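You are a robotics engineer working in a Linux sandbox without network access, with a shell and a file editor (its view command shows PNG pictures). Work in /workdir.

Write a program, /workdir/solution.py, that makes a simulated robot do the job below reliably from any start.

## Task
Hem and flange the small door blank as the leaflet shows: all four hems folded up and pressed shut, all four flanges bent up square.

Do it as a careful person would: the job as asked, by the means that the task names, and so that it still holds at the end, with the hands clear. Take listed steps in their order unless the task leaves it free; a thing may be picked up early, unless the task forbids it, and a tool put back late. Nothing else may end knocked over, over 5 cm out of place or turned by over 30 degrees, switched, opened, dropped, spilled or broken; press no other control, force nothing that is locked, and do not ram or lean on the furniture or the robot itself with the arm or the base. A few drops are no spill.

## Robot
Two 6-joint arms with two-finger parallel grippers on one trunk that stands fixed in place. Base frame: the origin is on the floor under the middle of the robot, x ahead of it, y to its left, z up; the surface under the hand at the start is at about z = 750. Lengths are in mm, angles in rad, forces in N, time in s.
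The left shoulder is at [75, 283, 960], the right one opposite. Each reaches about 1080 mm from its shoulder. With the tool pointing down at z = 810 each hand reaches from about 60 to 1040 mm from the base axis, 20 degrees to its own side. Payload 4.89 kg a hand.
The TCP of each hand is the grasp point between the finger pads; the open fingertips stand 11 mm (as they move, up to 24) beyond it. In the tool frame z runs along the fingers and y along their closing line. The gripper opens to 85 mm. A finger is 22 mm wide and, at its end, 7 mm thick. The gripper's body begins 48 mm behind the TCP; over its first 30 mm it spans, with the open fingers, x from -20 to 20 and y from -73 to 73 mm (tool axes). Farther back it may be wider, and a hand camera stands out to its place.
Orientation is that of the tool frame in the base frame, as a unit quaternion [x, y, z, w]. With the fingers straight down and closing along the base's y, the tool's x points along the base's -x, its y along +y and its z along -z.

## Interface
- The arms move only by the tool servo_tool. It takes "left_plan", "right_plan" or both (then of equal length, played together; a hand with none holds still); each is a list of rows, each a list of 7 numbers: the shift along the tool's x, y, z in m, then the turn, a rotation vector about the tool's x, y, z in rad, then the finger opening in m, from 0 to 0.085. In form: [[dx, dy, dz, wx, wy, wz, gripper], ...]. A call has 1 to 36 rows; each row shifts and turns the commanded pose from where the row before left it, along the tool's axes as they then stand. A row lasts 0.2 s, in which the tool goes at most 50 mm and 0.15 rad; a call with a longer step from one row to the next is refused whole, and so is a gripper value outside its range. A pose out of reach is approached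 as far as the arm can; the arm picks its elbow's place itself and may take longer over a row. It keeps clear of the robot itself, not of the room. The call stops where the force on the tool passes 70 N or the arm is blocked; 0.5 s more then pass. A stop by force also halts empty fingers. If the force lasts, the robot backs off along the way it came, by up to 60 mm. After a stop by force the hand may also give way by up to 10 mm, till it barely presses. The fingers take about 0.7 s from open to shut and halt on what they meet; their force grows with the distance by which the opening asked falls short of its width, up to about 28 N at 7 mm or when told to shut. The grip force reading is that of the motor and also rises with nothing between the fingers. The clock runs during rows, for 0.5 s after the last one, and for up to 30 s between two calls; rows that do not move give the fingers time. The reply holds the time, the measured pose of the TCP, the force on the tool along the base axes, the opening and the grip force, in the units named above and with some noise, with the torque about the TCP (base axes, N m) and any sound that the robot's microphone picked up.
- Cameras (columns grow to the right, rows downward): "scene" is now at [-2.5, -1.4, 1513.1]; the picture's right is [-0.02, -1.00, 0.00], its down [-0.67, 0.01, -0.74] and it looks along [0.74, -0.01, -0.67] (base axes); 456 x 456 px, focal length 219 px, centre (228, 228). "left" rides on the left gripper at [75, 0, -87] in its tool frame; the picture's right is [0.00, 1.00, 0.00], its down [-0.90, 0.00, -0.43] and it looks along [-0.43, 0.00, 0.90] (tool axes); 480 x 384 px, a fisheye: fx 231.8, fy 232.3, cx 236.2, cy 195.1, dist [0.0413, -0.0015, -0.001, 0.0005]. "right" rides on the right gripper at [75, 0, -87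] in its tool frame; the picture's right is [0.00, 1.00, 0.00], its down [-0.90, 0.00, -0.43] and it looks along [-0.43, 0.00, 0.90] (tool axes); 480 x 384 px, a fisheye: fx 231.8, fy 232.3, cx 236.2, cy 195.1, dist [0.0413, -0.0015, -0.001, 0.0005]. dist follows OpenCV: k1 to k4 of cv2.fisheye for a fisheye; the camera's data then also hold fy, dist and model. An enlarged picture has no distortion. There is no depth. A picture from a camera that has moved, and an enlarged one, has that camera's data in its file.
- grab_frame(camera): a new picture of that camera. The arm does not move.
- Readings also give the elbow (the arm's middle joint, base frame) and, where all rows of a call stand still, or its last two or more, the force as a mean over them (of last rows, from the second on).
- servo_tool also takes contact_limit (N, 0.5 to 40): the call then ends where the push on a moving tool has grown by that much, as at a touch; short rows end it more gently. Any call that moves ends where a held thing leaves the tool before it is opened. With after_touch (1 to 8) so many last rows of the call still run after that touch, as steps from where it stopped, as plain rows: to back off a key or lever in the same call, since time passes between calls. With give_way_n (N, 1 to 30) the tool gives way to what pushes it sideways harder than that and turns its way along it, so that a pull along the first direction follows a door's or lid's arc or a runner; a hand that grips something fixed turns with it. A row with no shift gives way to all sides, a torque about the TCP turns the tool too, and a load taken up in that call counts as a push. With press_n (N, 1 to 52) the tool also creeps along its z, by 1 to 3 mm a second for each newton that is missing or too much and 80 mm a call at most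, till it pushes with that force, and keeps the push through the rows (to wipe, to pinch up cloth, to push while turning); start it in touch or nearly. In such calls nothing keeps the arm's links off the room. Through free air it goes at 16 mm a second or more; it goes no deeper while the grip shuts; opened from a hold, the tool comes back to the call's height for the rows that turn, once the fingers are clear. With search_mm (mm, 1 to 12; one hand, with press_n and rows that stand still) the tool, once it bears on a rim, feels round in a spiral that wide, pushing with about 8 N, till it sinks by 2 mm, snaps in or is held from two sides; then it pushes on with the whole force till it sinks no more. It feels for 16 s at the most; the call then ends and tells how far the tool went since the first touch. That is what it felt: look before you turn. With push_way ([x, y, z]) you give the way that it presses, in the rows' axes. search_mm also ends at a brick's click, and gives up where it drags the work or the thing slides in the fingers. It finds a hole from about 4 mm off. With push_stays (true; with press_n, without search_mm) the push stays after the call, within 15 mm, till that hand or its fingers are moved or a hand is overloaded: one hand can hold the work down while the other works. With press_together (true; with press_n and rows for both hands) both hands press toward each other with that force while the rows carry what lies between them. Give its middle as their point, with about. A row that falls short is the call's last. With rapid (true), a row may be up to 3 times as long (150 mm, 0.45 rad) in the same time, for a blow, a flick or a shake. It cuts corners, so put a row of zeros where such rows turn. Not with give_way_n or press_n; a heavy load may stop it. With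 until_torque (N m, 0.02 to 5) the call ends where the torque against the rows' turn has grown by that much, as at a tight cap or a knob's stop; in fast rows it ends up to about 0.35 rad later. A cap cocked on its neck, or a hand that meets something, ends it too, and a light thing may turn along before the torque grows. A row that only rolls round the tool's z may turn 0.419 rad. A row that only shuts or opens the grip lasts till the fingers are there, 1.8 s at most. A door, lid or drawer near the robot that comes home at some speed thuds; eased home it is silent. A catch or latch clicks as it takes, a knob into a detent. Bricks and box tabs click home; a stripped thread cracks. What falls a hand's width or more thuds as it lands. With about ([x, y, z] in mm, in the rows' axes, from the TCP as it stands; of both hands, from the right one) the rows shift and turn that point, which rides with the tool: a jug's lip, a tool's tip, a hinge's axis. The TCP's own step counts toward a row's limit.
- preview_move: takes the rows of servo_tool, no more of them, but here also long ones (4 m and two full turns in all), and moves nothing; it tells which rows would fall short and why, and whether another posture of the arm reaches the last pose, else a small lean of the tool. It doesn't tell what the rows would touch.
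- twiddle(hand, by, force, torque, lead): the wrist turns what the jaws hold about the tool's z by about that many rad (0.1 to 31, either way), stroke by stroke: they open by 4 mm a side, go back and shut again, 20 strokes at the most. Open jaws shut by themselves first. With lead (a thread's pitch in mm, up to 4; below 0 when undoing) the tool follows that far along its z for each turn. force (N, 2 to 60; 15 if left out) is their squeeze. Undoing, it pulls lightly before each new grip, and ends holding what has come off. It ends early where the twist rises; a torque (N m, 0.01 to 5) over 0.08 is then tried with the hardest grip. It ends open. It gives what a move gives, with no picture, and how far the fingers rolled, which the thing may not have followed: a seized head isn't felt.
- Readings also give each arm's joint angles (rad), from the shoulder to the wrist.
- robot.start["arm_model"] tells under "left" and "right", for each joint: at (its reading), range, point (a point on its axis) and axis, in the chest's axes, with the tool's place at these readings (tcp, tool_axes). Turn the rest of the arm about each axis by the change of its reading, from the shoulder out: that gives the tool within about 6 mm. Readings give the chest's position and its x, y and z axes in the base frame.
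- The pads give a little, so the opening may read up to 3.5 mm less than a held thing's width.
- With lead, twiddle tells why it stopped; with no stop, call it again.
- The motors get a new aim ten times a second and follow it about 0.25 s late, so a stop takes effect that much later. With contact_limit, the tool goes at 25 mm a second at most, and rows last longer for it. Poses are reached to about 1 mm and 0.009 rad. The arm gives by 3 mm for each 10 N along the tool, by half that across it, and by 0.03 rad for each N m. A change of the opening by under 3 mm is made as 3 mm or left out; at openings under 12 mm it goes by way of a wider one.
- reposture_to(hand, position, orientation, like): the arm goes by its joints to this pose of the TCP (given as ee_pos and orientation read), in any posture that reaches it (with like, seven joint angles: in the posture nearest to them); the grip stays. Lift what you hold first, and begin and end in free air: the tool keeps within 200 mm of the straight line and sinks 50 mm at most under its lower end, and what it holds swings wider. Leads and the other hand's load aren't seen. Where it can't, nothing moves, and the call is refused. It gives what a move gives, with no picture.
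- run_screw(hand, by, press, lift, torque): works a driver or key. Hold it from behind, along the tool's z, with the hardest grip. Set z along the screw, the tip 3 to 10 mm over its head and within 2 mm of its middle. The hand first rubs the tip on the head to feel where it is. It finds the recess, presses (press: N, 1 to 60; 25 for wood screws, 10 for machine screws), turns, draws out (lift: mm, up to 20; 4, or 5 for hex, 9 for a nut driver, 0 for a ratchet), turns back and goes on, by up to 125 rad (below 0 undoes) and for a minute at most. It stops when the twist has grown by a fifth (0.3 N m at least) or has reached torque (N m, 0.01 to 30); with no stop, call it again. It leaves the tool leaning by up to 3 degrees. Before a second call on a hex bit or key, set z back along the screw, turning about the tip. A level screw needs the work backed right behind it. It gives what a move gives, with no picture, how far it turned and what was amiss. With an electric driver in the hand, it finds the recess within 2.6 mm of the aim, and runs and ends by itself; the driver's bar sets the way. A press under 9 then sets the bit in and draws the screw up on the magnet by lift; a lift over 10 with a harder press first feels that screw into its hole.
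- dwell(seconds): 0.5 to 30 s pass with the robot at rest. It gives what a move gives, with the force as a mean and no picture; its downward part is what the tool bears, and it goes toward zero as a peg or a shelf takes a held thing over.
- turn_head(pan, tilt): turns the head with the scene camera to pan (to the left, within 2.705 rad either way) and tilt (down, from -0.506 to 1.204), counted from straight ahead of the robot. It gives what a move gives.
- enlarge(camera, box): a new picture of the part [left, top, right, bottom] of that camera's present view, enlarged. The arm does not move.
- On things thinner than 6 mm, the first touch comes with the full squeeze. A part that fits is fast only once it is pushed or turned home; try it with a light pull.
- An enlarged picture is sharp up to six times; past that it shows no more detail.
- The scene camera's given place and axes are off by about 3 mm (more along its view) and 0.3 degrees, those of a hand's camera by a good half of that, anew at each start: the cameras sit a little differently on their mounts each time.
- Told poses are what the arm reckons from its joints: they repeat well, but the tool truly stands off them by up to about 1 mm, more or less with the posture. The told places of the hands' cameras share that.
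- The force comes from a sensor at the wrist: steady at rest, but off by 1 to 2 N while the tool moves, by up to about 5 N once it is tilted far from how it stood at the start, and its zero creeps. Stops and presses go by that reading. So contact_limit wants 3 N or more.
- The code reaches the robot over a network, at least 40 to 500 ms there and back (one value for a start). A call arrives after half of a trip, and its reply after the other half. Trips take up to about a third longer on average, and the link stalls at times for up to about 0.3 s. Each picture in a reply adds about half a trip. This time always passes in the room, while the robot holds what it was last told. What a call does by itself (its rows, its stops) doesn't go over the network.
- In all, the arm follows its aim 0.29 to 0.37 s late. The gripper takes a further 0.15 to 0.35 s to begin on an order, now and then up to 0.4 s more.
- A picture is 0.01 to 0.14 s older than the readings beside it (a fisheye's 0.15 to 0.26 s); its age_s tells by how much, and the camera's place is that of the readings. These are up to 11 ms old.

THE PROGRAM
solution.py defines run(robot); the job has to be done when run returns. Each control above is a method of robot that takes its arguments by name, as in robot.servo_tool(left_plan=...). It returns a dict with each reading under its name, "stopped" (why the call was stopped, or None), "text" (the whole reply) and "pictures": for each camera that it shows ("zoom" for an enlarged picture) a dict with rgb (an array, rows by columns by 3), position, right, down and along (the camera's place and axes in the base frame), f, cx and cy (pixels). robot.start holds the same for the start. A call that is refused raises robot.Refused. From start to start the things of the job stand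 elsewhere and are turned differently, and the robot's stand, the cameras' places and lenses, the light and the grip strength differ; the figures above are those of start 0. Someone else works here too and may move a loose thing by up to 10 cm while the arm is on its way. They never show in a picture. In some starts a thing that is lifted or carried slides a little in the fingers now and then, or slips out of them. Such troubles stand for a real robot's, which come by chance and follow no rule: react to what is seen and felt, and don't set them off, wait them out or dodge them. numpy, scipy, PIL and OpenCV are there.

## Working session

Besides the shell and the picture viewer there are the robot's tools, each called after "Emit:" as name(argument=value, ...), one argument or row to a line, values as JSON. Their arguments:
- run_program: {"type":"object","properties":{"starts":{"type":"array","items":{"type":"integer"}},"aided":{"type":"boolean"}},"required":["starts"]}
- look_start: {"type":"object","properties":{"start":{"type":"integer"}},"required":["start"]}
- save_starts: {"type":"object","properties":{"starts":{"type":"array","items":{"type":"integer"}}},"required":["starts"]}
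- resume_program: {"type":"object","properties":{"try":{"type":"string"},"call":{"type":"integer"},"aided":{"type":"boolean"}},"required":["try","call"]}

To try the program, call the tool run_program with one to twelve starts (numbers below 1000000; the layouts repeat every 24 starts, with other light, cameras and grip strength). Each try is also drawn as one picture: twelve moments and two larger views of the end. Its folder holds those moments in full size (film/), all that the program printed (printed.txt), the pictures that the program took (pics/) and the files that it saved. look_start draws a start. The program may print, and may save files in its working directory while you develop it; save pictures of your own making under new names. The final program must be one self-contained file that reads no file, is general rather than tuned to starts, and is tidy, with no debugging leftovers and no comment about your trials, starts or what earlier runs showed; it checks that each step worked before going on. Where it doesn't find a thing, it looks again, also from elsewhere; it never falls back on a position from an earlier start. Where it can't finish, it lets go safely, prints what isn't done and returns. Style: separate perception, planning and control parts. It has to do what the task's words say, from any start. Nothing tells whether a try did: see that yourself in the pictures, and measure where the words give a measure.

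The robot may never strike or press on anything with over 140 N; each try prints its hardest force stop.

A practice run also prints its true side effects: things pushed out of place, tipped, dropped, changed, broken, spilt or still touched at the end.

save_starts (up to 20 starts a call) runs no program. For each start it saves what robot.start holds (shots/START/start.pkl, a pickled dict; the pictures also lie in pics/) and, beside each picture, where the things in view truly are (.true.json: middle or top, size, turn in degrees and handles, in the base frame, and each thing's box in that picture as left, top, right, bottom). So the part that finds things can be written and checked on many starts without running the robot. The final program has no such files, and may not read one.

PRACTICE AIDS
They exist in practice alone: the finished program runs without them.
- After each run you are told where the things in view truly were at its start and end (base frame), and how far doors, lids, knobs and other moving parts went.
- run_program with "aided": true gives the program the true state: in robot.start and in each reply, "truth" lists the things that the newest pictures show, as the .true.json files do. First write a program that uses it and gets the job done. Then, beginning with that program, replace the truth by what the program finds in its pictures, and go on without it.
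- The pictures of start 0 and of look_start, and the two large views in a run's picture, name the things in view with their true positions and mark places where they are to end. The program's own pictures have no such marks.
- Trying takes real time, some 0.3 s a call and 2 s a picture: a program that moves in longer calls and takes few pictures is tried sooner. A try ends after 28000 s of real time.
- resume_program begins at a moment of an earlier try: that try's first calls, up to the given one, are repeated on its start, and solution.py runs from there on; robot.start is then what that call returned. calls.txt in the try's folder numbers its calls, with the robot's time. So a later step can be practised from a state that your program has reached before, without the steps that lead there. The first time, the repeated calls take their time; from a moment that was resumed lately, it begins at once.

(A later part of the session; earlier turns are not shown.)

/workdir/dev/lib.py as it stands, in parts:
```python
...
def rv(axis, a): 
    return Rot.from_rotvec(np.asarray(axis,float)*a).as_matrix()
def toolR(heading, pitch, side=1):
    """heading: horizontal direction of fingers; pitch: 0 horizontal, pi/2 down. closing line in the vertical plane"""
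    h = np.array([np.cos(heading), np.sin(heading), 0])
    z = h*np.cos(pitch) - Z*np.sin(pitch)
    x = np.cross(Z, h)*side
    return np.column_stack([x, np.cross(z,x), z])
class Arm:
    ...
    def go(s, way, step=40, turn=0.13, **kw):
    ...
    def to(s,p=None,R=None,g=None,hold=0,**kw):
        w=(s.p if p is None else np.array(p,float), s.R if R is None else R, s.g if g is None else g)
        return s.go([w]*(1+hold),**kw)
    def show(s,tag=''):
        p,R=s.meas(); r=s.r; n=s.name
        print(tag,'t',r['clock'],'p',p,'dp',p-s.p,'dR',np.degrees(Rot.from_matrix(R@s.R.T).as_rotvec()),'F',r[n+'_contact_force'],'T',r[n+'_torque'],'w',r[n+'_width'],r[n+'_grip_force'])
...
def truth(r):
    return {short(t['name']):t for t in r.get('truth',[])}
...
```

View /workdir/pics/m.png

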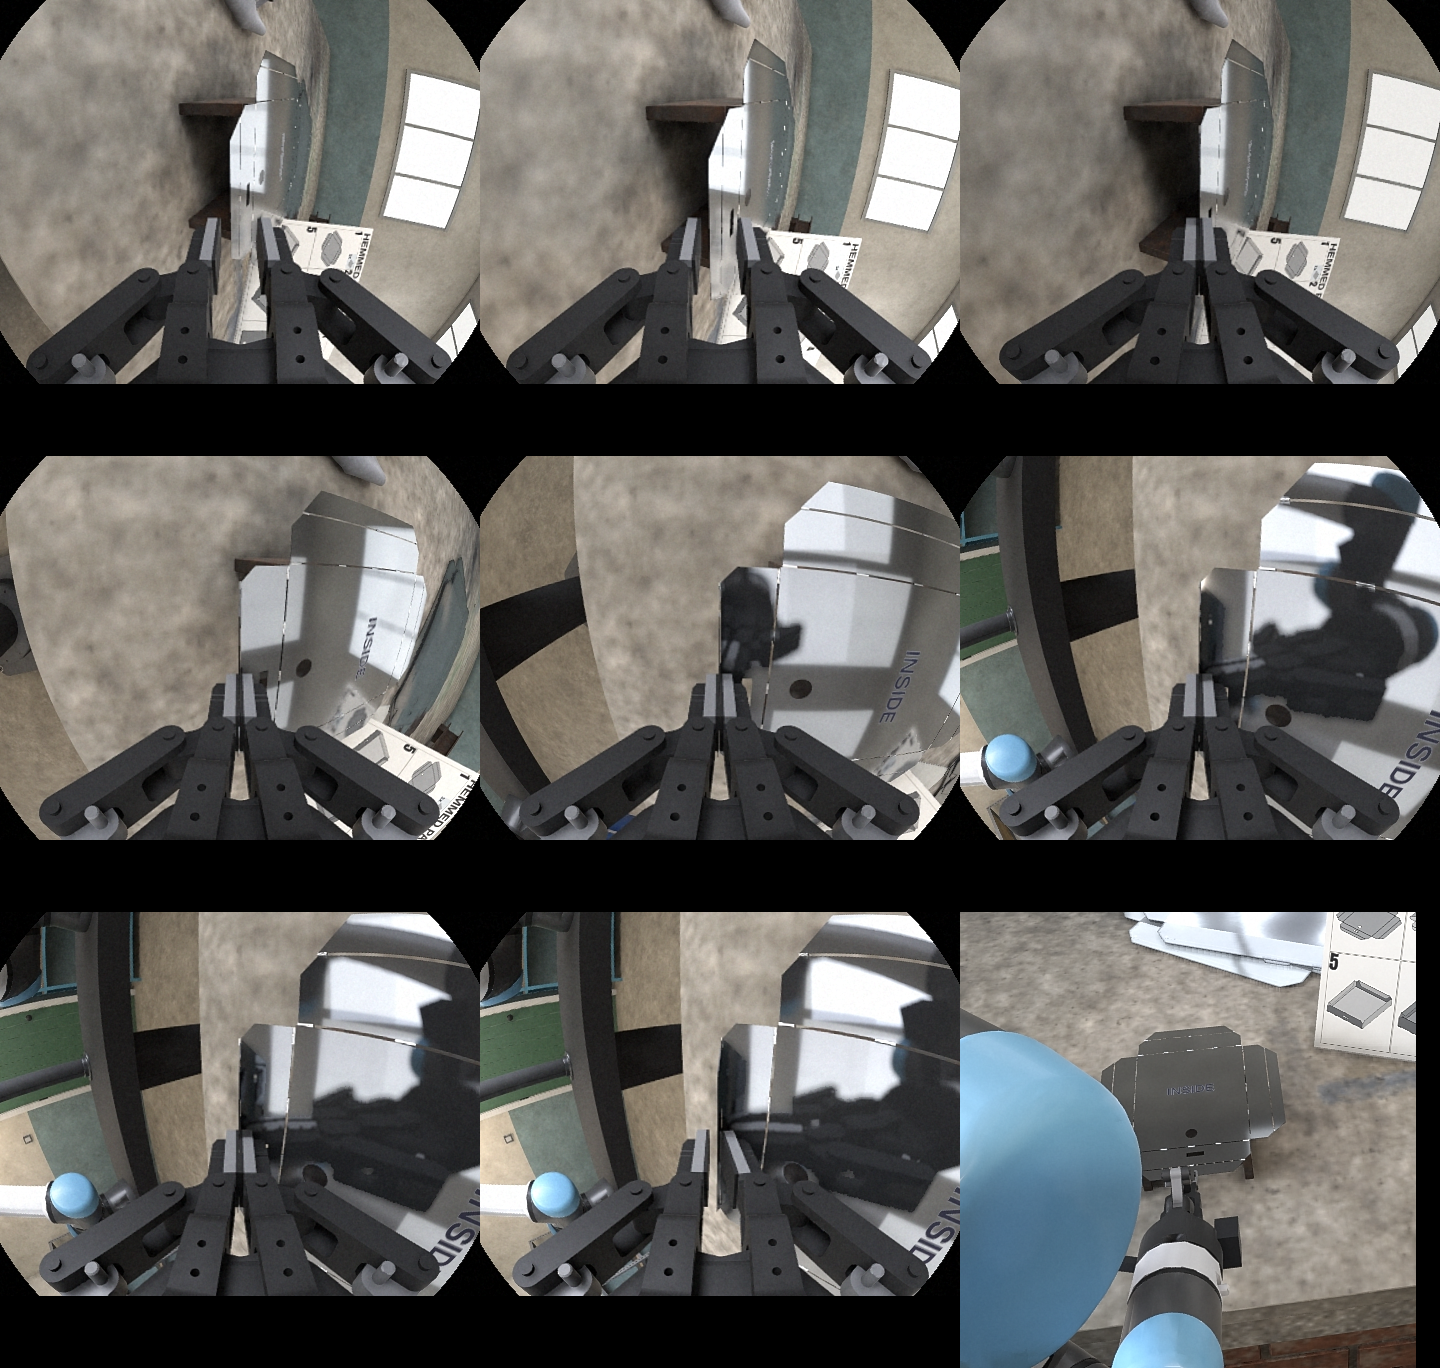

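```bash
cd /workdir/dev; cat >> lib.py <<'EOF'
def peek(robot,cam='left',keys=None):
    r=robot.grab_frame(camera=cam); T=truth(r)
    print('      >',{k:(t['now'] if 'now' in t else (t['centre'],t.get('yaw'),t.get('tilt'))) for k,t in T.items() if (k not in('leaflet','cotton rag') and (t.get('now',1)!=0))})
    return T
EOF
cat > e2.py <<'EOF'
def run(robot):
    T=truth(robot.start)
    b=T['small door blank']; c=np.array(b['centre']); 
    hd=np.arctan2(*(c-np.array(T['lock hem']['centre']))[1::-1])
    h=np.array([np.cos(hd),np.sin(hd),0]); lat=np.cross(Z,h)
    c[2]=826
    L=Arm(robot,'left'); Rr=Arm(robot,'right')
    Rr.to([400,-400,1150])
    R0=toolR(hd,np.pi/2,1)
    L.to(c+Z*150, R0,0.085,hold=2); L.show('a'); peek(robot)
    L.to(c+Z*20,hold=2); L.show('b')
    L.to(c+Z*5,step=2,contact_limit=3); L.show('c'); print(L.r['text'])
    L.to(L.p-Z*2,hold=2); L.show('d')
    for i in range(3):
        L.to(hold=2); L.show('d')
    L.to(L.p-Z*2,hold=2); L.show('d')
    for i in range(3):
        L.to(hold=2); L.show('d')
    for i in range(3):
        L.to(R=rv(Z,np.radians(30))@L.R,turn=0.08,hold=2); L.show('turn'); peek(robot)
    L.to(L.p+h*20,step=4,hold=2); L.show('shift'); peek(robot)
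    L.to(L.p+Z*50,hold=2); L.show('up'); peek(robot)
EOF
cat lib.py e2.py > ../solution.py
```

```text
(no output)
```

Emit:
run_program(
  starts=[3],
  aided=true,
)

```text
start 3: the program ran to its end; ended at 42 s after 23 calls; force stops 0; side effects: none; picture: runs/006_start3/film.png
truly, at the start (base frame, mm): right side hem of the small door blank middle [671.0, -5.0, 826.0], turned to -0.0 degrees (shut 0.0, open 90.0); right side flange of the small door blank middle [670.0, 17.0, 826.0], turned to -0.0 degrees (shut 0.0, open 90.0); lock end hem of the small door blank middle [550.0, 94.0, 826.0], turned to -0.0 degrees (shut 0.0, open 90.0); lock end flange of the small door blank middle [571.0, 95.0, 826.0], turned to -0.0 degrees (shut 0.0, open 90.0); small door blank middle [667.0, 98.0, 826.0], turned -88.0 degrees; left side hem of the small door blank middle [663.0, 201.0, 826.0], turned to -0.0 degrees (shut 0.0, open 90.0); left side flange of the small door blank middle [664.0, 180.0, 826.0], turned to -0.0 degrees (shut 0.0, open 90.0); channel offcut middle [667.0, 98.0, 787.0], turned -88.0 degrees; cotton rag middle [724.0, 363.0, 765.0], its own corners [[723.0, 423.0, 751.0], [821.0, 371.0, 755.0], [752.0, 303.0, 761.0], [607.0, 409.0, 751.0]], 36% lying open; hinge end flange of the small door blank middle [763.0, 102.0, 826.0], turned to -0.0 degrees (shut 0.0, open 90.0); hinge end hem of the small door blank middle [784.0, 103.0, 826.0], turned to -0.0 degrees (shut 0.0, open 90.0); leaflet middle [841.0, -294.0, 883.0], turned -108.0 degrees
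truly, at the end (base frame, mm): small door blank middle [686.0, 101.0, 826.0], turned -85.0 degrees; channel offcut middle [667.0, 98.0, 787.0], turned -88.0 degrees; right side flange of the small door blank middle [693.0, 20.0, 826.0], turned to -0.0 degrees (shut 0.0, open 90.0); left side flange of the small door blank middle [678.0, 183.0, 826.0], turned to -0.0 degrees (shut 0.0, open 90.0); hinge end flange of the small door blank middle [781.0, 110.0, 826.0], turned to -0.0 degrees (shut 0.0, open 90.0); lock end flange of the small door blank middle [590.0, 93.0, 826.0], turned to -0.0 degrees (shut 0.0, open 90.0); right side hem of the small door blank middle [695.0, -2.0, 826.0], turned to -0.0 degrees (shut 0.0, open 90.0); left side hem of the small door blank middle [676.0, 204.0, 826.0], turned to -0.0 degrees (shut 0.0, open 90.0); hinge end hem of the small door blank middle [803.0, 112.0, 826.0], turned to -0.0 degrees (shut 0.0, open 90.0); lock end hem of the small door blank middle [569.0, 91.0, 826.0], turned to -0.0 degrees (shut 0.0, open 90.0); cotton rag middle [724.0, 363.0, 765.0], its own corners [[723.0, 423.0, 751.0], [821.0, 371.0, 755.0], [752.0, 303.0, 761.0], [607.0, 409.0, 751.0]], 36% lying open; left side hem of the fourth blank middle [1040.0, 95.0, 754.0], turned to -0.0 degrees (shut 0.0, open 90.0); left side hem of the seventh blank middle [1051.0, 28.0, 758.0], turned to -0.0 degrees (shut 0.0, open 90.0); left side flange of the fourth blank middle [1065.0, 79.0, 754.0], turned to -0.0 degrees (shut 0.0, open 90.0); left side flange of the seventh blank middle [1078.0, 17.0, 758.0], turned to -0.0 degrees (shut 0.0, open 90.0); leaflet middle [841.0, -294.0, 883.0], turned -108.0 degrees
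truly, parts that move: right side hem of the small door blank turns from 0 (shut) to 90 (open) degrees: -0 at the start, -0 to -0 on the way, -0 at the end; right side flange of the small door blank turns from 0 (shut) to 90 (open) degrees: -0 at the start, -0 to -0 on the way, -0 at the end; lock end hem of the small door blank turns from 0 (shut) to 90 (open) degrees: -0 at the start, -0 to -0 on the way, -0 at the end; lock end flange of the small door blank turns from 0 (shut) to 90 (open) degrees: -0 at the start, -0 to -0 on the way, -0 at the end; left side hem of the small door blank turns from 0 (shut) to 90 (open) degrees: -0 at the start, -0 to -0 on the way, -0 at the end; left side flange of the small door blank turns from 0 (shut) to 90 (open) degrees: -0 at the start, -0 to -0 on the way, -0 at the end; hinge end flange of the small door blank turns from 0 (shut) to 90 (open) degrees: -0 at the start, -0 to -0 on the way, -0 at the end; hinge end hem of the small door blank turns from 0 (shut) to 90 (open) degrees: -0 at the start, -0 to -0 on the way, -0 at the end
 1346.1]
left joints allow a turn about the tool's z of: [1.745, -4.189]
chest position: [0.2, 0.2, 960.1]
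chest axes: [[1.0, 0.0, 0.0], [0.0, 1.0, 0.0], [0.0, 0.0, 1.0]]
head pan, tilt: [-0.098, 0.763]
stopped in row 8 (left hand): the force on the tool changed by as much as was asked; the commanded pose now lies on the row's line, as far along as the tool got
d t 13.6 p [667.2  98.  837.7] dp [0.  0.  1.9] dR [0. 0. 0.] F [-0.6, 0.2, 4.0] T [0.05, 0.06, 0.02] w 85.2 0.4
d t 15.3 p [667.2  98.  837.7] dp [0.  0.  1.9] dR [0. 0. 0.] F [-0.7, 0.5, 4.5] T [0.01, 0.06, 0.0] w 85.2 0.1
d t 16.9 p [667.2  98.  837.7] dp [0.  0.  1.9] dR [0. 0. 0.] F [-0.4, 0.2, 4.2] T [0.04, 0.1, -0.01] w 85.2 0.4
d t 18.5 p [667.2  98.  837.7] dp [0.  0.  1.9] dR [0. 0. 0.] F [-0.9, 0.5, 4.0] T [0.0, 0.03, -0.02] w 85.2 0.3
d t 20.2 p [667.3  98.  837.6] dp [0.1 0.  3.8] dR [0. 0. 0.] F [-2.1, 0.9, 8.7] T [0.03, 0.06, -0.01] w 85.6 0.4
d t 21.9 p [667.3  98.  837.6] dp [0.1 0.  3.8] dR [0. 0. 0.] F [-1.3, 0.6, 8.3] T [0.07, 0.16, -0.02] w 85.6 0.6
d t 23.6 p [667.3  98.  837.6] dp [0.1 0.  3.8] dR [0. 0. 0.] F [-1.7, 1.0, 8.3] T [0.0, 0.11, -0.01] w 85.6 0.4
d t 25.3 p [667.3  98.  837.6] dp [0.1 0.  3.8] dR [0. 0. 0.] F [-1.6, 0.9, 8.5] T [0.02, 0.11, 0.0] w 85.6 0.1
turn t 28.1 p [667.6  97.5 837.6] dp [ 0.4 -0.5  3.8] dR [-0.22 -0.17 -0.52] F [0.0, 0.1, 7.6] T [0.04, 0.06, -0.18] w 85.6 0.5
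      > {'small door blank': ([667.0, 99.0, 826.0], -87.0, 0), 'channel offcut': ([667.0, 98.0, 787.0], -88.0, 0)}
turn t 31.5 p [667.4  97.7 837.4] dp [ 0.2 -0.3  3.6] dR [-0.19  0.11 -0.6 ] F [1.0, -0.9, 7.3] T [0.09, -0.02, -0.18] w 85.6 0.8
      > {'small door blank': ([665.0, 100.0, 826.0], -86.0, 0), 'channel offcut': ([667.0, 98.0, 787.0], -88.0, 0)}
turn t 34.9 p [667.7  97.7 837.4] dp [ 0.5 -0.3  3.6] dR [-0.42 -0.2  -0.39] F [1.2, -1.5, 7.3] T [0.01, 0.05, -0.16] w 85.6 0.6
      > {'small door blank': ([667.0, 100.0, 826.0], -85.0, 0), 'channel offcut': ([667.0, 98.0, 787.0], -88.0, 0)}
shift t 38.0 p [686.7  98.9 837.4] dp [-0.49  0.22  3.6 ] dR [-0.43  0.03 -0.04] F [-3.2, -0.5, 8.1] T [-0.04, 0.03, -0.02] w 85.6 0.6
      > {'small door blank': ([686.0, 101.0, 826.0], -85.0, 0), 'channel offcut': ([667.0, 98.0, 787.0], -88.0, 0)}
up t 40.7 p [686.6  98.8 883.2] dp [-0.59  0.12 -0.6 ] dR [-0.2   0.14 -0.16] F [0.1, 0.4, -0.7] T [-0.07, 0.03, -0.02] w 85.2 0.0
      > {'small door blank': ([686.0, 101.0, 826.0], -85.0, 0), 'channel offcut': ([667.0, 98.0, 787.0], -88.0, 0)}
```

```bash
cd /workdir; cat $(ls -d runs/* | tail -1)/printed.txt | cut -c1-250 | head -48
```

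```text
a t 6.4 p [666.6  97.5 976. ] dp [-0.4 -0.5  0. ] dR [ 0.24 -0.08  0.15] F [0.5, -0.8, -0.4] T [0.13, 0.07, -0.01] w 85.2 0.1
      > {'small door blank': ([667.0, 98.0, 826.0], -88.0, 0), 'channel offcut': ([667.0, 98.0, 787.0], -88.0, 0)}
b t 9.4 p [667.   98.1 846.4] dp [0.  0.1 0.4] dR [ 0.24 -0.08  0.15] F [-0.1, -0.4, 0.9] T [0.07, -0.02, 0.0] w 85.2 0.1
   NOTE ["stopped in row 8 (left hand): the force on the tool changed by as much as was asked; the commanded pose now lies on the row's line, as far along as the tool got"]
STOPPED stopped in row 8 (left hand): the force on the tool changed by as much as was asked; the commanded pose now lies on the row's line, as far along as the tool got
c t 11.9 p [667.2  98.  837.8] dp [0. 0. 0.] dR [0. 0. 0.] F [0.2, -0.2, 0.7] T [0.05, 0.03, 0.0] w 85.2 0.1
clock: 11.9
left_ee_pos: [667.2, 98.0, 837.8]
left_orientation: [0.694, 0.72, 0.001, 0.0]
left_contact_force: [0.2, -0.2, 0.7]
left_torque: [0.05, 0.03, 0.0]
left_width: 85.2
left_grip_force: 0.1
left_joint angles: [0.291, 0.634, 0.0, 1.543, 2.176, 1.574, -1.241]
left_elbow: [298.9, 341.1, 1303.0]
right_ee_pos: [399.6, -399.7, 1150.1]
right_orientation: [0.0, 1.0, 0.0, 0.0]
right_contact_force: [0.4, 0.5, -0.6]
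right_torque: [-0.07, 0.05, 0.01]
right_width: 85.2
right_grip_force: 0.0
right_joint angles: [-0.346, -0.429, 0.0, 1.883, 1.454, 1.571, -0.346]
right_elbow: [-104.1, -354.1, 1346.1]
left joints allow a turn about the tool's z of: [1.745, -4.189]
chest position: [0.2, 0.2, 960.1]
chest axes: [[1.0, 0.0, 0.0], [0.0, 1.0, 0.0], [0.0, 0.0, 1.0]]
head pan, tilt: [-0.098, 0.763]
stopped in row 8 (left hand): the force on the tool changed by as much as was asked; the commanded pose now lies on the row's line, as far along as the tool got
d t 13.6 p [667.2  98.  837.7] dp [0.  0.  1.9] dR [0. 0. 0.] F [-0.6, 0.2, 4.0] T [0.05, 0.06, 0.02] w 85.2 0.4
d t 15.3 p [667.2  98.  837.7] dp [0.  0.  1.9] dR [0. 0. 0.] F [-0.7, 0.5, 4.5] T [0.01, 0.06, 0.0] w 85.2 0.1
d t 16.9 p [667.2  98.  837.7] dp [0.  0.  1.9] dR [0. 0. 0.] F [-0.4, 0.2, 4.2] T [0.04, 0.1, -0.01] w 85.2 0.4
d t 18.5 p [667.2  98.  837.7] dp [0.  0.  1.9] dR [0. 0. 0.] F [-0.9, 0.5, 4.0] T [0.0, 0.03, -0.02] w 85.2 0.3
d t 20.2 p [667.3  98.  837.6] dp [0.1 0.  3.8] dR [0. 0. 0.] F [-2.1, 0.9, 8.7] T [0.03, 0.06, -0.01] w 85.6 0.4
d t 21.9 p [667.3  98.  837.6] dp [0.1 0.  3.8] dR [0. 0. 0.] F [-1.3, 0.6, 8.3] T [0.07, 0.16, -0.02] w 85.6 0.6
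d t 23.6 p [667.3  98.  837.6] dp [0.1 0.  3.8] dR [0. 0. 0.] F [-1.7, 1.0, 8.3] T [0.0, 0.11, -0.01] w 85.6 0.4
d t 25.3 p [667.3  98.  837.6] dp [0.1 0.  3.8] dR [0. 0. 0.] F [-1.6, 0.9, 8.5] T [0.02, 0.11, 0.0] w 85.6 0.1
turn t 28.1 p [667.6  97.5 837.6] dp [ 0.4 -0.5  3.8] dR [-0.22 -0.17 -0.52] F [0.0, 0.1, 7.6] T [0.04, 0.06, -0.18] w 85.6 0.5
      > {'small door blank': ([667.0, 99.0, 826.0], -87.0, 0), 'channel offcut': ([667.0, 98.0, 787.0], -88.0, 0)}
turn t 31.5 p [667.4  97.7 837.4] dp [ 0.2 -0.3  3.6] dR [-0.19  0.11 -0.6 ] F [1.0, -0.9, 7.3] T [0.09, -0.02, -0.18] w 85.6 0.8
      > {'small door blank': ([665.0, 100.0, 826.0], -86.0, 0), 'channel offcut': ([667.0, 98.0, 787.0], -88.0, 0)}
turn t 34.9 p [667.7  97.7 837.4] dp [ 0.5 -0.3  3.6] dR [-0.42 -0.2  -0.39] F [1.2, -1.5, 7.3] T [0.01, 0.05, -0.16] w 85.6 0.6
      > {'small door blank': ([667.0, 100.0, 826.0], -85.0, 0), 'channel offcut': ([667.0, 98.0, 787.0], -88.0, 0)}
shift t 38.0 p [686.7  98.9 837.4] dp [-0.49  0.22  3.6 ] dR [-0.43  0.03 -0.04] F [-3.2, -0.5, 8.1] T [-0.04, 0.03, -0.02] w 85.6 0.6
      > {'small door blank': ([686.0, 101.0, 826.0], -85.0, 0), 'channel offcut': ([667.0, 98.0, 787.0], -88.0, 0)}
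up t 40.7 p [686.6  98.8 883.2] dp [-0.59  0.12 -0.6 ] dR [-0.2   0.14 -0.16] F [0.1, 0.4, -0.7] T [-0.07, 0.03, -0.02] w 85.2 0.0
      > {'small door blank': ([686.0, 101.0, 826.0], -85.0, 0), 'channel offcut': ([667.0, 98.0, 787.0], -88.0, 0)}
```

```bash
cd /workdir/dev; cat > e3.py <<'EOF'
def arc(L,piv,hd,side,a0,a1,r,g,st=3):
    way=[]
    for a in np.linspace(a0,a1,int(abs(a1-a0)/st)+1)[1:]:
        R=toolR(hd,np.radians(a),side); way.append((piv-R[:,2]*r,R,g))
    return L.go(way+[way[-1]]*2)
def run(robot):
    T=truth(robot.start)
    b=T['small door blank']; c=np.array(b['centre']); 
    hd0=np.arctan2(*(c-np.array(T['lock hem']['centre']))[1::-1])
    c[2]=825.6
    L=Arm(robot,'left'); Rr=Arm(robot,'right')
    Rr.to([400,-400,1150])
    hd=hd0-np.pi/2; side=-1
    h=np.array([np.cos(hd),np.sin(hd),0]); lat=np.cross(Z,h)
    L.to(c+Z*150, toolR(hd,np.pi/2,side),0.0,hold=2)
    L.to(c+Z*32,hold=2); L.show('b')
    L.to(c+Z*15,step=2,contact_limit=3); L.show('touch')
    L.to(L.p-Z*3,hold=2); L.show('touch')
    L.to(c+Z*80,g=0.024)
    piv=c-h*96
    th=40
    R0=toolR(hd,np.radians(th),side); d=R0[:,2]
    L.to(piv-h*50+Z*60)
    L.to(piv-d*60, R0,hold=2); L.show('b'); print(L.r['left_joint angles'])
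    L.to(piv-d*27, hold=2,step=10); L.show('d'); peek(robot)
    L.to(g=0.0,hold=3); L.show('e'); peek(robot)
    arc(L,piv,hd,side,th,90,27,0); L.show('90'); peek(robot)
    arc(L,piv,hd,side,90,110,27,0); L.show('110'); peek(robot)
    # turn clockwise by 90, shift toward the robot
    p0,R0=L.p,L.R; way=[]
    h0=np.array([np.cos(hd0),np.sin(hd0),0])
    for s in np.linspace(0,1,21)[1:]:
        Q=rv(Z,-np.pi/2*s); way.append((c-h0*22*s+Q@(p0-c),Q@R0,0))
    L.go(way+[way[-1]]*2); L.show('turned'); print(L.r['left_joint angles']); peek(robot)
    hd-=np.pi/2; h=np.array([np.cos(hd),np.sin(hd),0]); piv=c-h0*22-h*96
    for a in (120,125,130):
        arc(L,piv,hd,side,a-(10 if a==120 else 5),a,27,0,st=2.4); L.show(a); peek(robot)
    L.to(g=0.008,hold=3); L.show('open'); peek(robot)
    L.to(L.p-L.R[:,2]*30,step=8,hold=2); L.show('out'); peek(robot)
EOF
cat lib.py e3.py > ../solution.py
cat > last.sh <<'EOF'
cd /workdir; cat $(ls -d runs/* | tail -1)/printed.txt | cut -c1-${2:-220} | head -${1:-60}
EOF
chmod +x last.sh
```

```text
(no output)
```

Emit:
run_program(
  starts=[3],
  aided=true,
)

```text
start 3: the program ran to its end; ended at 51 s after 28 calls; force stops 0; side effects: none; picture: runs/007_start3/film.png
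truly, at the start (base frame, mm): right side hem of the small door blank middle [671.0, -5.0, 826.0], turned to -0.0 degrees (shut 0.0, open 90.0); right side flange of the small door blank middle [670.0, 17.0, 826.0], turned to -0.0 degrees (shut 0.0, open 90.0); lock end hem of the small door blank middle [550.0, 94.0, 826.0], turned to -0.0 degrees (shut 0.0, open 90.0); lock end flange of the small door blank middle [571.0, 95.0, 826.0], turned to -0.0 degrees (shut 0.0, open 90.0); small door blank middle [667.0, 98.0, 826.0], turned -88.0 degrees; left side hem of the small door blank middle [663.0, 201.0, 826.0], turned to -0.0 degrees (shut 0.0, open 90.0); left side flange of the small door blank middle [664.0, 180.0, 826.0], turned to -0.0 degrees (shut 0.0, open 90.0); channel offcut middle [667.0, 98.0, 787.0], turned -88.0 degrees; cotton rag middle [724.0, 363.0, 765.0], its own corners [[723.0, 423.0, 751.0], [821.0, 371.0, 755.0], [752.0, 303.0, 761.0], [607.0, 409.0, 751.0]], 36% lying open; hinge end flange of the small door blank middle [763.0, 102.0, 826.0], turned to -0.0 degrees (shut 0.0, open 90.0); hinge end hem of the small door blank middle [784.0, 103.0, 826.0], turned to -0.0 degrees (shut 0.0, open 90.0); leaflet middle [841.0, -294.0, 883.0], turned -108.0 degrees
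truly, at the end (base frame, mm): left side flange of the small door blank middle [727.0, 102.0, 826.0], turned to -0.1 degrees (shut 0.0, open 90.0); left side hem of the small door blank middle [736.0, 102.0, 831.0], turned to 128.6 degrees (shut 0.0, open 90.0); small door blank middle [645.0, 98.0, 826.0], turned -178.0 degrees; channel offcut middle [667.0, 98.0, 787.0], turned -88.0 degrees; hinge end flange of the small door blank middle [649.0, 2.0, 826.0], turned to -0.0 degrees (shut 0.0, open 90.0); lock end flange of the small door blank middle [641.0, 194.0, 826.0], turned to -0.0 degrees (shut 0.0, open 90.0); hinge end hem of the small door blank middle [650.0, -19.0, 826.0], turned to -0.0 degrees (shut 0.0, open 90.0); lock end hem of the small door blank middle [640.0, 215.0, 826.0], turned to -0.0 degrees (shut 0.0, open 90.0); right side flange of the small door blank middle [563.0, 95.0, 826.0], turned to -0.0 degrees (shut 0.0, open 90.0); right side hem of the small door blank middle [542.0, 94.0, 826.0], turned to -0.0 degrees (shut 0.0, open 90.0); cotton rag middle [724.0, 363.0, 765.0], its own corners [[723.0, 423.0, 751.0], [821.0, 371.0, 755.0], [752.0, 303.0, 761.0], [607.0, 409.0, 751.0]], 36% lying open; left side hem of the fourth blank middle [1040.0, 95.0, 754.0], turned to -0.0 degrees (shut 0.0, open 90.0); left side hem of the seventh blank middle [1051.0, 28.0, 758.0], turned to -0.0 degrees (shut 0.0, open 90.0); left side flange of the fourth blank middle [1065.0, 79.0, 754.0], turned to -0.0 degrees (shut 0.0, open 90.0); left side flange of the seventh blank middle [1078.0, 17.0, 758.0], turned to -0.0 degrees (shut 0.0, open 90.0); leaflet middle [841.0, -294.0, 883.0], turned -108.0 degrees
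truly, parts that move: right side hem of the small door blank turns from 0 (shut) to 90 (open) degrees: -0 at the start, -0 to -0 on the way, -0 at the end; right side flange of the small door blank turns from 0 (shut) to 90 (open) degrees: -0 at the start, -0 to -0 on the way, -0 at the end; lock end hem of the small door blank turns from 0 (shut) to 90 (open) degrees: -0 at the start, -0 to -0 on the way, -0 at the end; lock end flange of the small door blank turns from 0 (shut) to 90 (open) degrees: -0 at the start, -0 to -0 on the way, -0 at the end; left side hem of the small door blank turns from 0 (shut) to 90 (open) degrees: -0 at the start, -0 to 128.6 on the way, 128.6 at the end; left side flange of the small door blank turns from 0 (shut) to 90 (open) degrees: -0 at the start, -0.2 to -0 on the way, -0.1 at the end; hinge end flange of the small door blank turns from 0 (shut) to 90 (open) degrees: -0 at the start, -0 to -0 on the way, -0 at the end; hinge end hem of the small door blank turns from 0 (shut) to 90 (open) degrees: -0 at the start, -0 to -0 on the way, -0 at the end
 2.0 19.3
      > {'left hem': 33.0, 'left flange': -0.1, 'small door blank': ([667.0, 95.0, 826.0], -88.0, 0), 'channel offcut': ([667.0, 98.0, 787.0], -88.0, 0)}
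90 t 28.0 p [664.3 194.3 855.7] dp [0.58 0.36 3.1 ] dR [-0.34 -0.23  0.22] F [-0.2, -0.3, 5.6] T [-0.09, 0.11, 0.02] w 1.6 18.3
      > {'left hem': 87.9, 'left flange': -0.2, 'small door blank': ([667.0, 98.0, 827.0], -88.0, 1), 'channel offcut': ([667.0, 98.0, 787.0], -88.0, 0)}
110 t 31.2 p [664.5 184.7 854.5] dp [ 0.46 -0.01  3.53] dR [ 0.04 -0.13  0.11] F [-1.1, 0.3, 5.3] T [0.03, -0.25, -0.06] w 1.2 18.4
      > {'left hem': 108.4, 'left flange': -0.2, 'small door blank': ([667.0, 99.0, 826.0], -88.0, 0), 'channel offcut': ([667.0, 98.0, 787.0], -88.0, 0)}
turned t 37.1 p [732.  100.5 854.1] dp [0.27 0.29 3.13] dR [ 0.17 -0.28  0.37] F [-0.7, 2.1, 4.4] T [-0.17, -0.08, 0.05] w 1.2 19.5
[0.302, 0.658, 0.0, 1.597, 2.588, 1.691, -1.25]
      > {'left hem': 109.5, 'left flange': -0.2, 'channel offcut': ([667.0, 98.0, 787.0], -88.0, 0), 'small door blank': ([646.0, 98.0, 826.0], -177.0, 0)}
120 t 40.0 p [727.6 100.2 852.2] dp [0.14 0.13 3.22] dR [ 0.01 -0.28  0.23] F [1.1, 1.5, 3.7] T [-0.19, -0.01, -0.08] w 1.2 18.7
      > {'left hem': 118.8, 'left flange': -0.2, 'channel offcut': ([667.0, 98.0, 787.0], -88.0, 0), 'small door blank': ([646.0, 98.0, 826.0], -178.0, 0)}
125 t 42.5 p [725.3 100.2 851. ] dp [-0.18  0.2   3.28] dR [0.06 0.   0.27] F [-0.5, 1.3, 4.7] T [-0.1, -0.03, -0.09] w 1.2 19.0
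      > {'left hem': 123.4, 'left flange': -0.1, 'channel offcut': ([667.0, 98.0, 787.0], -88.0, 0), 'small door blank': ([646.0, 98.0, 826.0], -178.0, 0)}
130 t 44.9 p [723.1 100.2 849.2] dp [-0.51  0.26  2.92] dR [-0.11 -0.05  0.24] F [-1.3, 1.5, 5.5] T [-0.05, -0.09, -0.05] w 1.2 18.9
      > {'left hem': 128.6, 'left flange': -0.1, 'channel offcut': ([667.0, 98.0, 787.0], -88.0, 0), 'small door blank': ([646.0, 98.0, 826.0], -178.0, 0)}
open t 47.7 p [723.   99.7 850. ] dp [-0.61 -0.24  3.72] dR [-0.04  0.23  0.27] F [-1.0, 2.0, 1.7] T [-0.23, -0.2, -0.21] w 8.0 0.0
      > {'left hem': 128.6, 'left flange': -0.1, 'channel offcut': ([667.0, 98.0, 787.0], -88.0, 0), 'small door blank': ([645.0, 98.0, 826.0], -178.0, 0)}
out t 50.5 p [704.5  99.7 869.8] dp [0.16 0.42 0.54] dR [-0.04  0.23  0.27] F [-1.4, 1.9, 0.1] T [-0.2, -0.13, -0.22] w 8.0 0.1
      > {'left flange': -0.1, 'left hem': 128.6, 'small door blank': ([645.0, 98.0, 826.0], -178.0, 0), 'channel offcut': ([667.0, 98.0, 787.0], -88.0, 0)}
```

```bash
/workdir/dev/last.sh 18
```

```text
b t 7.9 p [667.   97.5 857.8] dp [ 0.  -0.5  0.2] dR [ 0.    0.   -0.01] F [-0.3, -0.1, -0.4] T [0.01, -0.04, 0.01] w 0.0 20.3
   NOTE ["stopped in row 6 (left hand): the force on the tool changed by as much as was asked; the commanded pose now lies on the row's line, as far along as the tool got"]
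STOPPED stopped in row 6 (left hand): the force on the tool changed by as much as was asked; the commanded pose now lies on the row's line, as far along as the tool got
touch t 10.1 p [667.1  97.4 850.8] dp [0. 0. 0.] dR [0. 0. 0.] F [0.1, 0.1, 0.7] T [0.0, 0.03, 0.0] w 0.0 16.5
touch t 11.8 p [667.1  97.4 850.8] dp [0. 0. 3.] dR [ 0.   -0.11  0.  ] F [-1.4, 0.3, 6.3] T [0.07, 0.06, -0.01] w 0.0 15.8
b t 17.8 p [662.5 240.2 864. ] dp [ 0.35  0.32 -0.17] dR [-0.16  0.25 -0.05] F [0.2, 2.3, 0.1] T [-0.16, 0.04, -0.08] w 24.0 0.0
[-0.236, 0.529, 0.0, 1.852, 2.142, 0.721, -0.309]
d t 20.0 p [663.5 214.9 843.1] dp [0.49 0.28 0.14] dR [-0.06  0.25 -0.05] F [0.1, 2.0, 0.1] T [-0.12, 0.05, -0.02] w 24.0 0.2
      > {'small door blank': ([667.0, 98.0, 826.0], -88.0, 0), 'channel offcut': ([667.0, 98.0, 787.0], -88.0, 0)}
e t 22.8 p [663.6 214.9 844.1] dp [0.59 0.28 1.14] dR [-0.42  0.1  -0.11] F [0.6, 0.4, 4.5] T [-0.31, 0.15, -0.16] w 2.0 19.3
      > {'left hem': 33.0, 'left flange': -0.1, 'small door blank': ([667.0, 95.0, 826.0], -88.0, 0), 'channel offcut': ([667.0, 98.0, 787.0], -88.0, 0)}
90 t 28.0 p [664.3 194.3 855.7] dp [0.58 0.36 3.1 ] dR [-0.34 -0.23  0.22] F [-0.2, -0.3, 5.6] T [-0.09, 0.11, 0.02] w 1.6 18.3
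      > {'left hem': 87.9, 'left flange': -0.2, 'small door blank': ([667.0, 98.0, 827.0], -88.0, 1), 'channel offcut': ([667.0, 98.0, 787.0], -88.0, 0)}
110 t 31.2 p [664.5 184.7 854.5] dp [ 0.46 -0.01  3.53] dR [ 0.04 -0.13  0.11] F [-1.1, 0.3, 5.3] T [0.03, -0.25, -0.06] w 1.2 18.4
      > {'left hem': 108.4, 'left flange': -0.2, 'small door blank': ([667.0, 99.0, 826.0], -88.0, 0), 'channel offcut': ([667.0, 98.0, 787.0], -88.0, 0)}
turned t 37.1 p [732.  100.5 854.1] dp [0.27 0.29 3.13] dR [ 0.17 -0.28  0.37] F [-0.7, 2.1, 4.4] T [-0.17, -0.08, 0.05] w 1.2 19.5
[0.302, 0.658, 0.0, 1.597, 2.588, 1.691, -1.25]
      > {'left hem': 109.5, 'left flange': -0.2, 'channel offcut': ([667.0, 98.0, 787.0], -88.0, 0), 'small door blank': ([646.0, 98.0, 826.0], -177.0, 0)}
```

```bash
cd /workdir/dev; tail -3 ../runs/007_start3/calls.txt; cat > e4.py <<'EOF'
def run(robot):
    L=Arm(robot,'left')
    T=peek(robot)
    c=np.array(T['small door blank']['centre']); piv=np.array(T['left hem']['pivot']); c[2]=piv[2]=825.6
    h=(c-piv)/np.linalg.norm(c-piv); hd=np.arctan2(h[1],h[0]); side=-1
    R0=toolR(hd,np.pi/2,side)
    TIP=24.8
    L.to(piv+h*9+Z*(TIP+20),R0,0.0,hold=2); L.show('over')
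    for (s,z) in [(9,11),(10,9),(11,7),(12,5),(12,3),(12,1),(12,-1),(12,-3),(12,-6),(12,-9),(12,-12),(12,-16)]:
        L.to(piv+h*s+Z*(TIP+z),step=1.5,hold=2); L.show((s,z)); peek(robot)
    L.to(piv+h*s+Z*(TIP+20),step=5,hold=2); L.show('up'); peek(robot)
EOF
cat lib.py e4.py > ../solution.py
```

```text
26 48.1 s grab_frame
27 50.5 s servo_tool
28 50.8 s grab_frame
```

Emit:
resume_program(
  try="007_start3",
  call=28,
  aided=true,
)

```text
start 3: the program ran to its end; ended at 88 s after 28 calls; force stops 0; side effects: none; picture: runs/008_start3/film.png
truly, at the start (base frame, mm): right side hem of the small door blank middle [671.0, -5.0, 826.0], turned to -0.0 degrees (shut 0.0, open 90.0); right side flange of the small door blank middle [670.0, 17.0, 826.0], turned to -0.0 degrees (shut 0.0, open 90.0); lock end hem of the small door blank middle [550.0, 94.0, 826.0], turned to -0.0 degrees (shut 0.0, open 90.0); lock end flange of the small door blank middle [571.0, 95.0, 826.0], turned to -0.0 degrees (shut 0.0, open 90.0); small door blank middle [667.0, 98.0, 826.0], turned -88.0 degrees; left side hem of the small door blank middle [663.0, 201.0, 826.0], turned to -0.0 degrees (shut 0.0, open 90.0); left side flange of the small door blank middle [664.0, 180.0, 826.0], turned to -0.0 degrees (shut 0.0, open 90.0); channel offcut middle [667.0, 98.0, 787.0], turned -88.0 degrees; cotton rag middle [724.0, 363.0, 765.0], its own corners [[723.0, 423.0, 751.0], [821.0, 371.0, 755.0], [752.0, 303.0, 761.0], [607.0, 409.0, 751.0]], 36% lying open; hinge end flange of the small door blank middle [763.0, 102.0, 826.0], turned to -0.0 degrees (shut 0.0, open 90.0); hinge end hem of the small door blank middle [784.0, 103.0, 826.0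], turned to -0.0 degrees (shut 0.0, open 90.0); leaflet middle [841.0, -294.0, 883.0], turned -108.0 degrees
truly, at the end (base frame, mm): left side flange of the small door blank middle [733.0, 102.0, 826.0], turned to -0.1 degrees (shut 0.0, open 90.0); left side hem of the small door blank middle [740.0, 102.0, 826.0], turned to 174.0 degrees (shut 0.0, open 90.0); small door blank middle [651.0, 98.0, 826.0], turned -178.0 degrees; channel offcut middle [667.0, 98.0, 787.0], turned -88.0 degrees; lock end flange of the small door blank middle [647.0, 194.0, 826.0], turned to -0.0 degrees (shut 0.0, open 90.0); hinge end flange of the small door blank middle [655.0, 3.0, 826.0], turned to -0.0 degrees (shut 0.0, open 90.0); lock end hem of the small door blank middle [646.0, 216.0, 826.0], turned to -0.0 degrees (shut 0.0, open 90.0); hinge end hem of the small door blank middle [656.0, -19.0, 826.0], turned to -0.0 degrees (shut 0.0, open 90.0); right side flange of the small door blank middle [569.0, 95.0, 826.0], turned to -0.0 degrees (shut 0.0, open 90.0); right side hem of the small door blank middle [548.0, 94.0, 826.0], turned to -0.0 degrees (shut 0.0, open 90.0); cotton rag middle [724.0, 363.0, 765.0], its own corners [[723.0, 423.0, 751.0], [821.0, 371.0, 755.0], [752.0, 303.0, 761.0], [607.0, 409.0, 751.0]], 36% lying open; left side hem of the fourth blank middle [1040.0, 95.0, 754.0], turned to -0.0 degrees (shut 0.0, open 90.0); left side hem of the seventh blank middle [1051.0, 28.0, 758.0], turned to -0.0 degrees (shut 0.0, open 90.0); left side flange of the fourth blank middle [1065.0, 79.0, 754.0], turned to -0.0 degrees (shut 0.0, open 90.0); left side flange of the seventh blank middle [1078.0, 17.0, 758.0], turned to -0.0 degrees (shut 0.0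, open 90.0); leaflet middle [841.0, -294.0, 883.0], turned -108.0 degrees
truly, parts that move: right side hem of the small door blank turns from 0 (shut) to 90 (open) degrees: -0 at the start, -0 to -0 on the way, -0 at the end; right side flange of the small door blank turns from 0 (shut) to 90 (open) degrees: -0 at the start, -0 to -0 on the way, -0 at the end; lock end hem of the small door blank turns from 0 (shut) to 90 (open) degrees: -0 at the start, -0 to -0 on the way, -0 at the end; lock end flange of the small door blank turns from 0 (shut) to 90 (open) degrees: -0 at the start, -0 to -0 on the way, -0 at the end; left side hem of the small door blank turns from 0 (shut) to 90 (open) degrees: -0 at the start, -0 to 174 on the way, 174 at the end; left side flange of the small door blank turns from 0 (shut) to 90 (open) degrees: -0 at the start, -0.2 to -0 on the way, -0.1 at the end; hinge end flange of the small door blank turns from 0 (shut) to 90 (open) degrees: -0 at the start, -0 to -0 on the way, -0 at the end; hinge end hem of the small door blank turns from 0 (shut) to 90 (open) degrees: -0 at the start, -0 to -0 on the way, -0 at the end
.11 -0.7   6.3 ] dR [-0.32 -0.33  0.04] F [-4.2, -1.1, 11.6] T [0.05, 0.03, 0.0] w 0.0 21.3
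      > {'left hem': 141.1, 'left flange': -0.1, 'channel offcut': ([667.0, 98.0, 787.0], -88.0, 0), 'small door blank': ([647.0, 98.0, 826.0], -178.0, 0)}
(12, 1) t 69.1 p [728.5 100.9 855.1] dp [-0.51 -0.6   3.7 ] dR [-0.16 -0.33  0.04] F [-2.9, -0.9, 6.9] T [0.07, 0.02, -0.01] w 0.0 21.2
      > {'left hem': 160.0, 'left flange': -0.1, 'channel offcut': ([667.0, 98.0, 787.0], -88.0, 0), 'small door blank': ([649.0, 98.0, 826.0], -178.0, 0)}
(12, -1) t 71.5 p [728.3 100.5 852.8] dp [-0.71 -1.    3.4 ] dR [-0.16 -0.33  0.04] F [-2.2, -0.3, 5.8] T [0.04, 0.05, 0.0] w 0.0 21.0
      > {'left flange': -0.1, 'left hem': 169.7, 'channel offcut': ([667.0, 98.0, 787.0], -88.0, 0), 'small door blank': ([650.0, 98.0, 826.0], -178.0, 0)}
(12, -3) t 73.9 p [728.3 100.4 851.5] dp [-0.71 -1.1   4.1 ] dR [-0.16 -0.33  0.04] F [-2.4, -0.9, 8.3] T [0.14, 0.07, 0.02] w 0.0 20.9
      > {'left hem': 174.0, 'channel offcut': ([667.0, 98.0, 787.0], -88.0, 0), 'small door blank': ([650.0, 98.0, 826.0], -178.0, 0)}
(12, -6) t 76.4 p [728.2 100.8 851.1] dp [-0.81 -0.7   6.7 ] dR [-0.32 -0.33  0.04] F [-3.6, -1.2, 11.8] T [0.12, 0.03, 0.02] w 0.0 20.8
      > {'left hem': 174.0, 'channel offcut': ([667.0, 98.0, 787.0], -88.0, 0), 'small door blank': ([650.0, 98.0, 826.0], -178.0, 0)}
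(12, -9) t 78.7 p [728.5 100.5 850.6] dp [-0.51 -1.    9.2 ] dR [-0.31 -0.49  0.04] F [-4.5, -1.6, 18.1] T [0.12, 0.03, 0.02] w 0.0 16.1
      > {'left hem': 174.0, 'channel offcut': ([667.0, 98.0, 787.0], -88.0, 0), 'small door blank': ([650.0, 98.0, 826.0], -178.0, 0)}
(12, -12) t 81.1 p [728.7 100.5 850.5] dp [-0.31 -1.   12.1 ] dR [-0.15 -0.65  0.04] F [-5.8, -1.3, 23.7] T [0.2, 0.07, 0.02] w 0.0 16.0
      > {'left hem': 174.0, 'channel offcut': ([667.0, 98.0, 787.0], -88.0, 0), 'small door blank': ([651.0, 98.0, 826.0], -178.0, 0)}
(12, -16) t 83.7 p [729.  100.5 850.4] dp [-0.01 -1.   16.  ] dR [-0.31 -0.65  0.04] F [-7.7, 0.0, 31.9] T [0.15, 0.12, 0.03] w 0.0 16.2
      > {'left flange': -0.1, 'left hem': 174.0, 'channel offcut': ([667.0, 98.0, 787.0], -88.0, 0), 'small door blank': ([651.0, 98.0, 826.0], -178.0, 0)}
up t 87.4 p [728.9 101.  871. ] dp [-0.11 -0.5   0.6 ] dR [-0.24 -0.25  0.04] F [-0.3, -0.4, -1.0] T [0.05, -0.03, -0.02] w 0.0 21.7
      > {'left flange': -0.1, 'left hem': 174.0, 'small door blank': ([651.0, 98.0, 826.0], -178.0, 0), 'channel offcut': ([667.0, 98.0, 787.0], -88.0, 0)}
```

```bash
/workdir/dev/last.sh 18 170
```

```text
      > {'left flange': -0.1, 'left hem': 128.6, 'small door blank': ([645.0, 98.0, 826.0], -178.0, 0), 'channel offcut': ([667.0, 98.0, 787.0], -88.0, 0)}
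over t 54.3 p [731.7 100.9 870.6] dp [-0.31 -0.73  0.2 ] dR [-0.16 -0.17  0.04] F [-0.2, -0.4, -0.5] T [0.04, -0.03, 0.01] w 0.0 20.6
(9, 11) t 56.9 p [731.8 100.7 861.8] dp [-0.21 -0.93  0.4 ] dR [-0.16 -0.17  0.04] F [-0.5, -0.5, 1.2] T [0.05, 0.02, 0.0] w 0.0 20.5
      > {'left hem': 128.6, 'channel offcut': ([667.0, 98.0, 787.0], -88.0, 0), 'small door blank': ([645.0, 98.0, 826.0], -178.0, 0)}
(10, 9) t 59.3 p [730.7 100.7 861.9] dp [-0.31 -0.88  2.5 ] dR [-0.16 -0.17  0.04] F [-1.7, -0.7, 4.0] T [0.14, 0.03, 0.01] w 0.0 20.8
      > {'left hem': 128.7, 'left flange': -0.1, 'channel offcut': ([667.0, 98.0, 787.0], -88.0, 0), 'small door blank': ([645.0, 98.0, 826.0], -178.0, 0)}
(11, 7) t 61.7 p [729.8 100.7 861.8] dp [-0.21 -0.84  4.4 ] dR [-0.16 -0.33  0.04] F [-1.7, -0.3, 7.0] T [0.11, 0.05, 0.0] w 0.0 20.8
      > {'left hem': 128.7, 'left flange': -0.1, 'channel offcut': ([667.0, 98.0, 787.0], -88.0, 0), 'small door blank': ([645.0, 98.0, 826.0], -178.0, 0)}
(12, 5) t 64.2 p [729.1 100.5 860.9] dp [ 0.09 -1.    5.5 ] dR [-0.23 -0.41  0.04] F [-2.6, -0.2, 10.6] T [0.13, -0.04, 0.0] w 0.0 21.2
      > {'left hem': 128.9, 'left flange': -0.1, 'channel offcut': ([667.0, 98.0, 787.0], -88.0, 0), 'small door blank': ([645.0, 98.0, 826.0], -178.0, 0)}
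(12, 3) t 66.6 p [728.9 100.8 859.7] dp [-0.11 -0.7   6.3 ] dR [-0.32 -0.33  0.04] F [-4.2, -1.1, 11.6] T [0.05, 0.03, 0.0] w 0.0 21.3
      > {'left hem': 141.1, 'left flange': -0.1, 'channel offcut': ([667.0, 98.0, 787.0], -88.0, 0), 'small door blank': ([647.0, 98.0, 826.0], -178.0, 0)}
(12, 1) t 69.1 p [728.5 100.9 855.1] dp [-0.51 -0.6   3.7 ] dR [-0.16 -0.33  0.04] F [-2.9, -0.9, 6.9] T [0.07, 0.02, -0.01] w 0.0 21.2
      > {'left hem': 160.0, 'left flange': -0.1, 'channel offcut': ([667.0, 98.0, 787.0], -88.0, 0), 'small door blank': ([649.0, 98.0, 826.0], -178.0, 0)}
(12, -1) t 71.5 p [728.3 100.5 852.8] dp [-0.71 -1.    3.4 ] dR [-0.16 -0.33  0.04] F [-2.2, -0.3, 5.8] T [0.04, 0.05, 0.0] w 0.0 21.0
      > {'left flange': -0.1, 'left hem': 169.7, 'channel offcut': ([667.0, 98.0, 787.0], -88.0, 0), 'small door blank': ([650.0, 98.0, 826.0], -178.0, 0)}
(12, -3) t 73.9 p [728.3 100.4 851.5] dp [-0.71 -1.1   4.1 ] dR [-0.16 -0.33  0.04] F [-2.4, -0.9, 8.3] T [0.14, 0.07, 0.02] w 0.0 20.9
      > {'left hem': 174.0, 'channel offcut': ([667.0, 98.0, 787.0], -88.0, 0), 'small door blank': ([650.0, 98.0, 826.0], -178.0, 0)}
```

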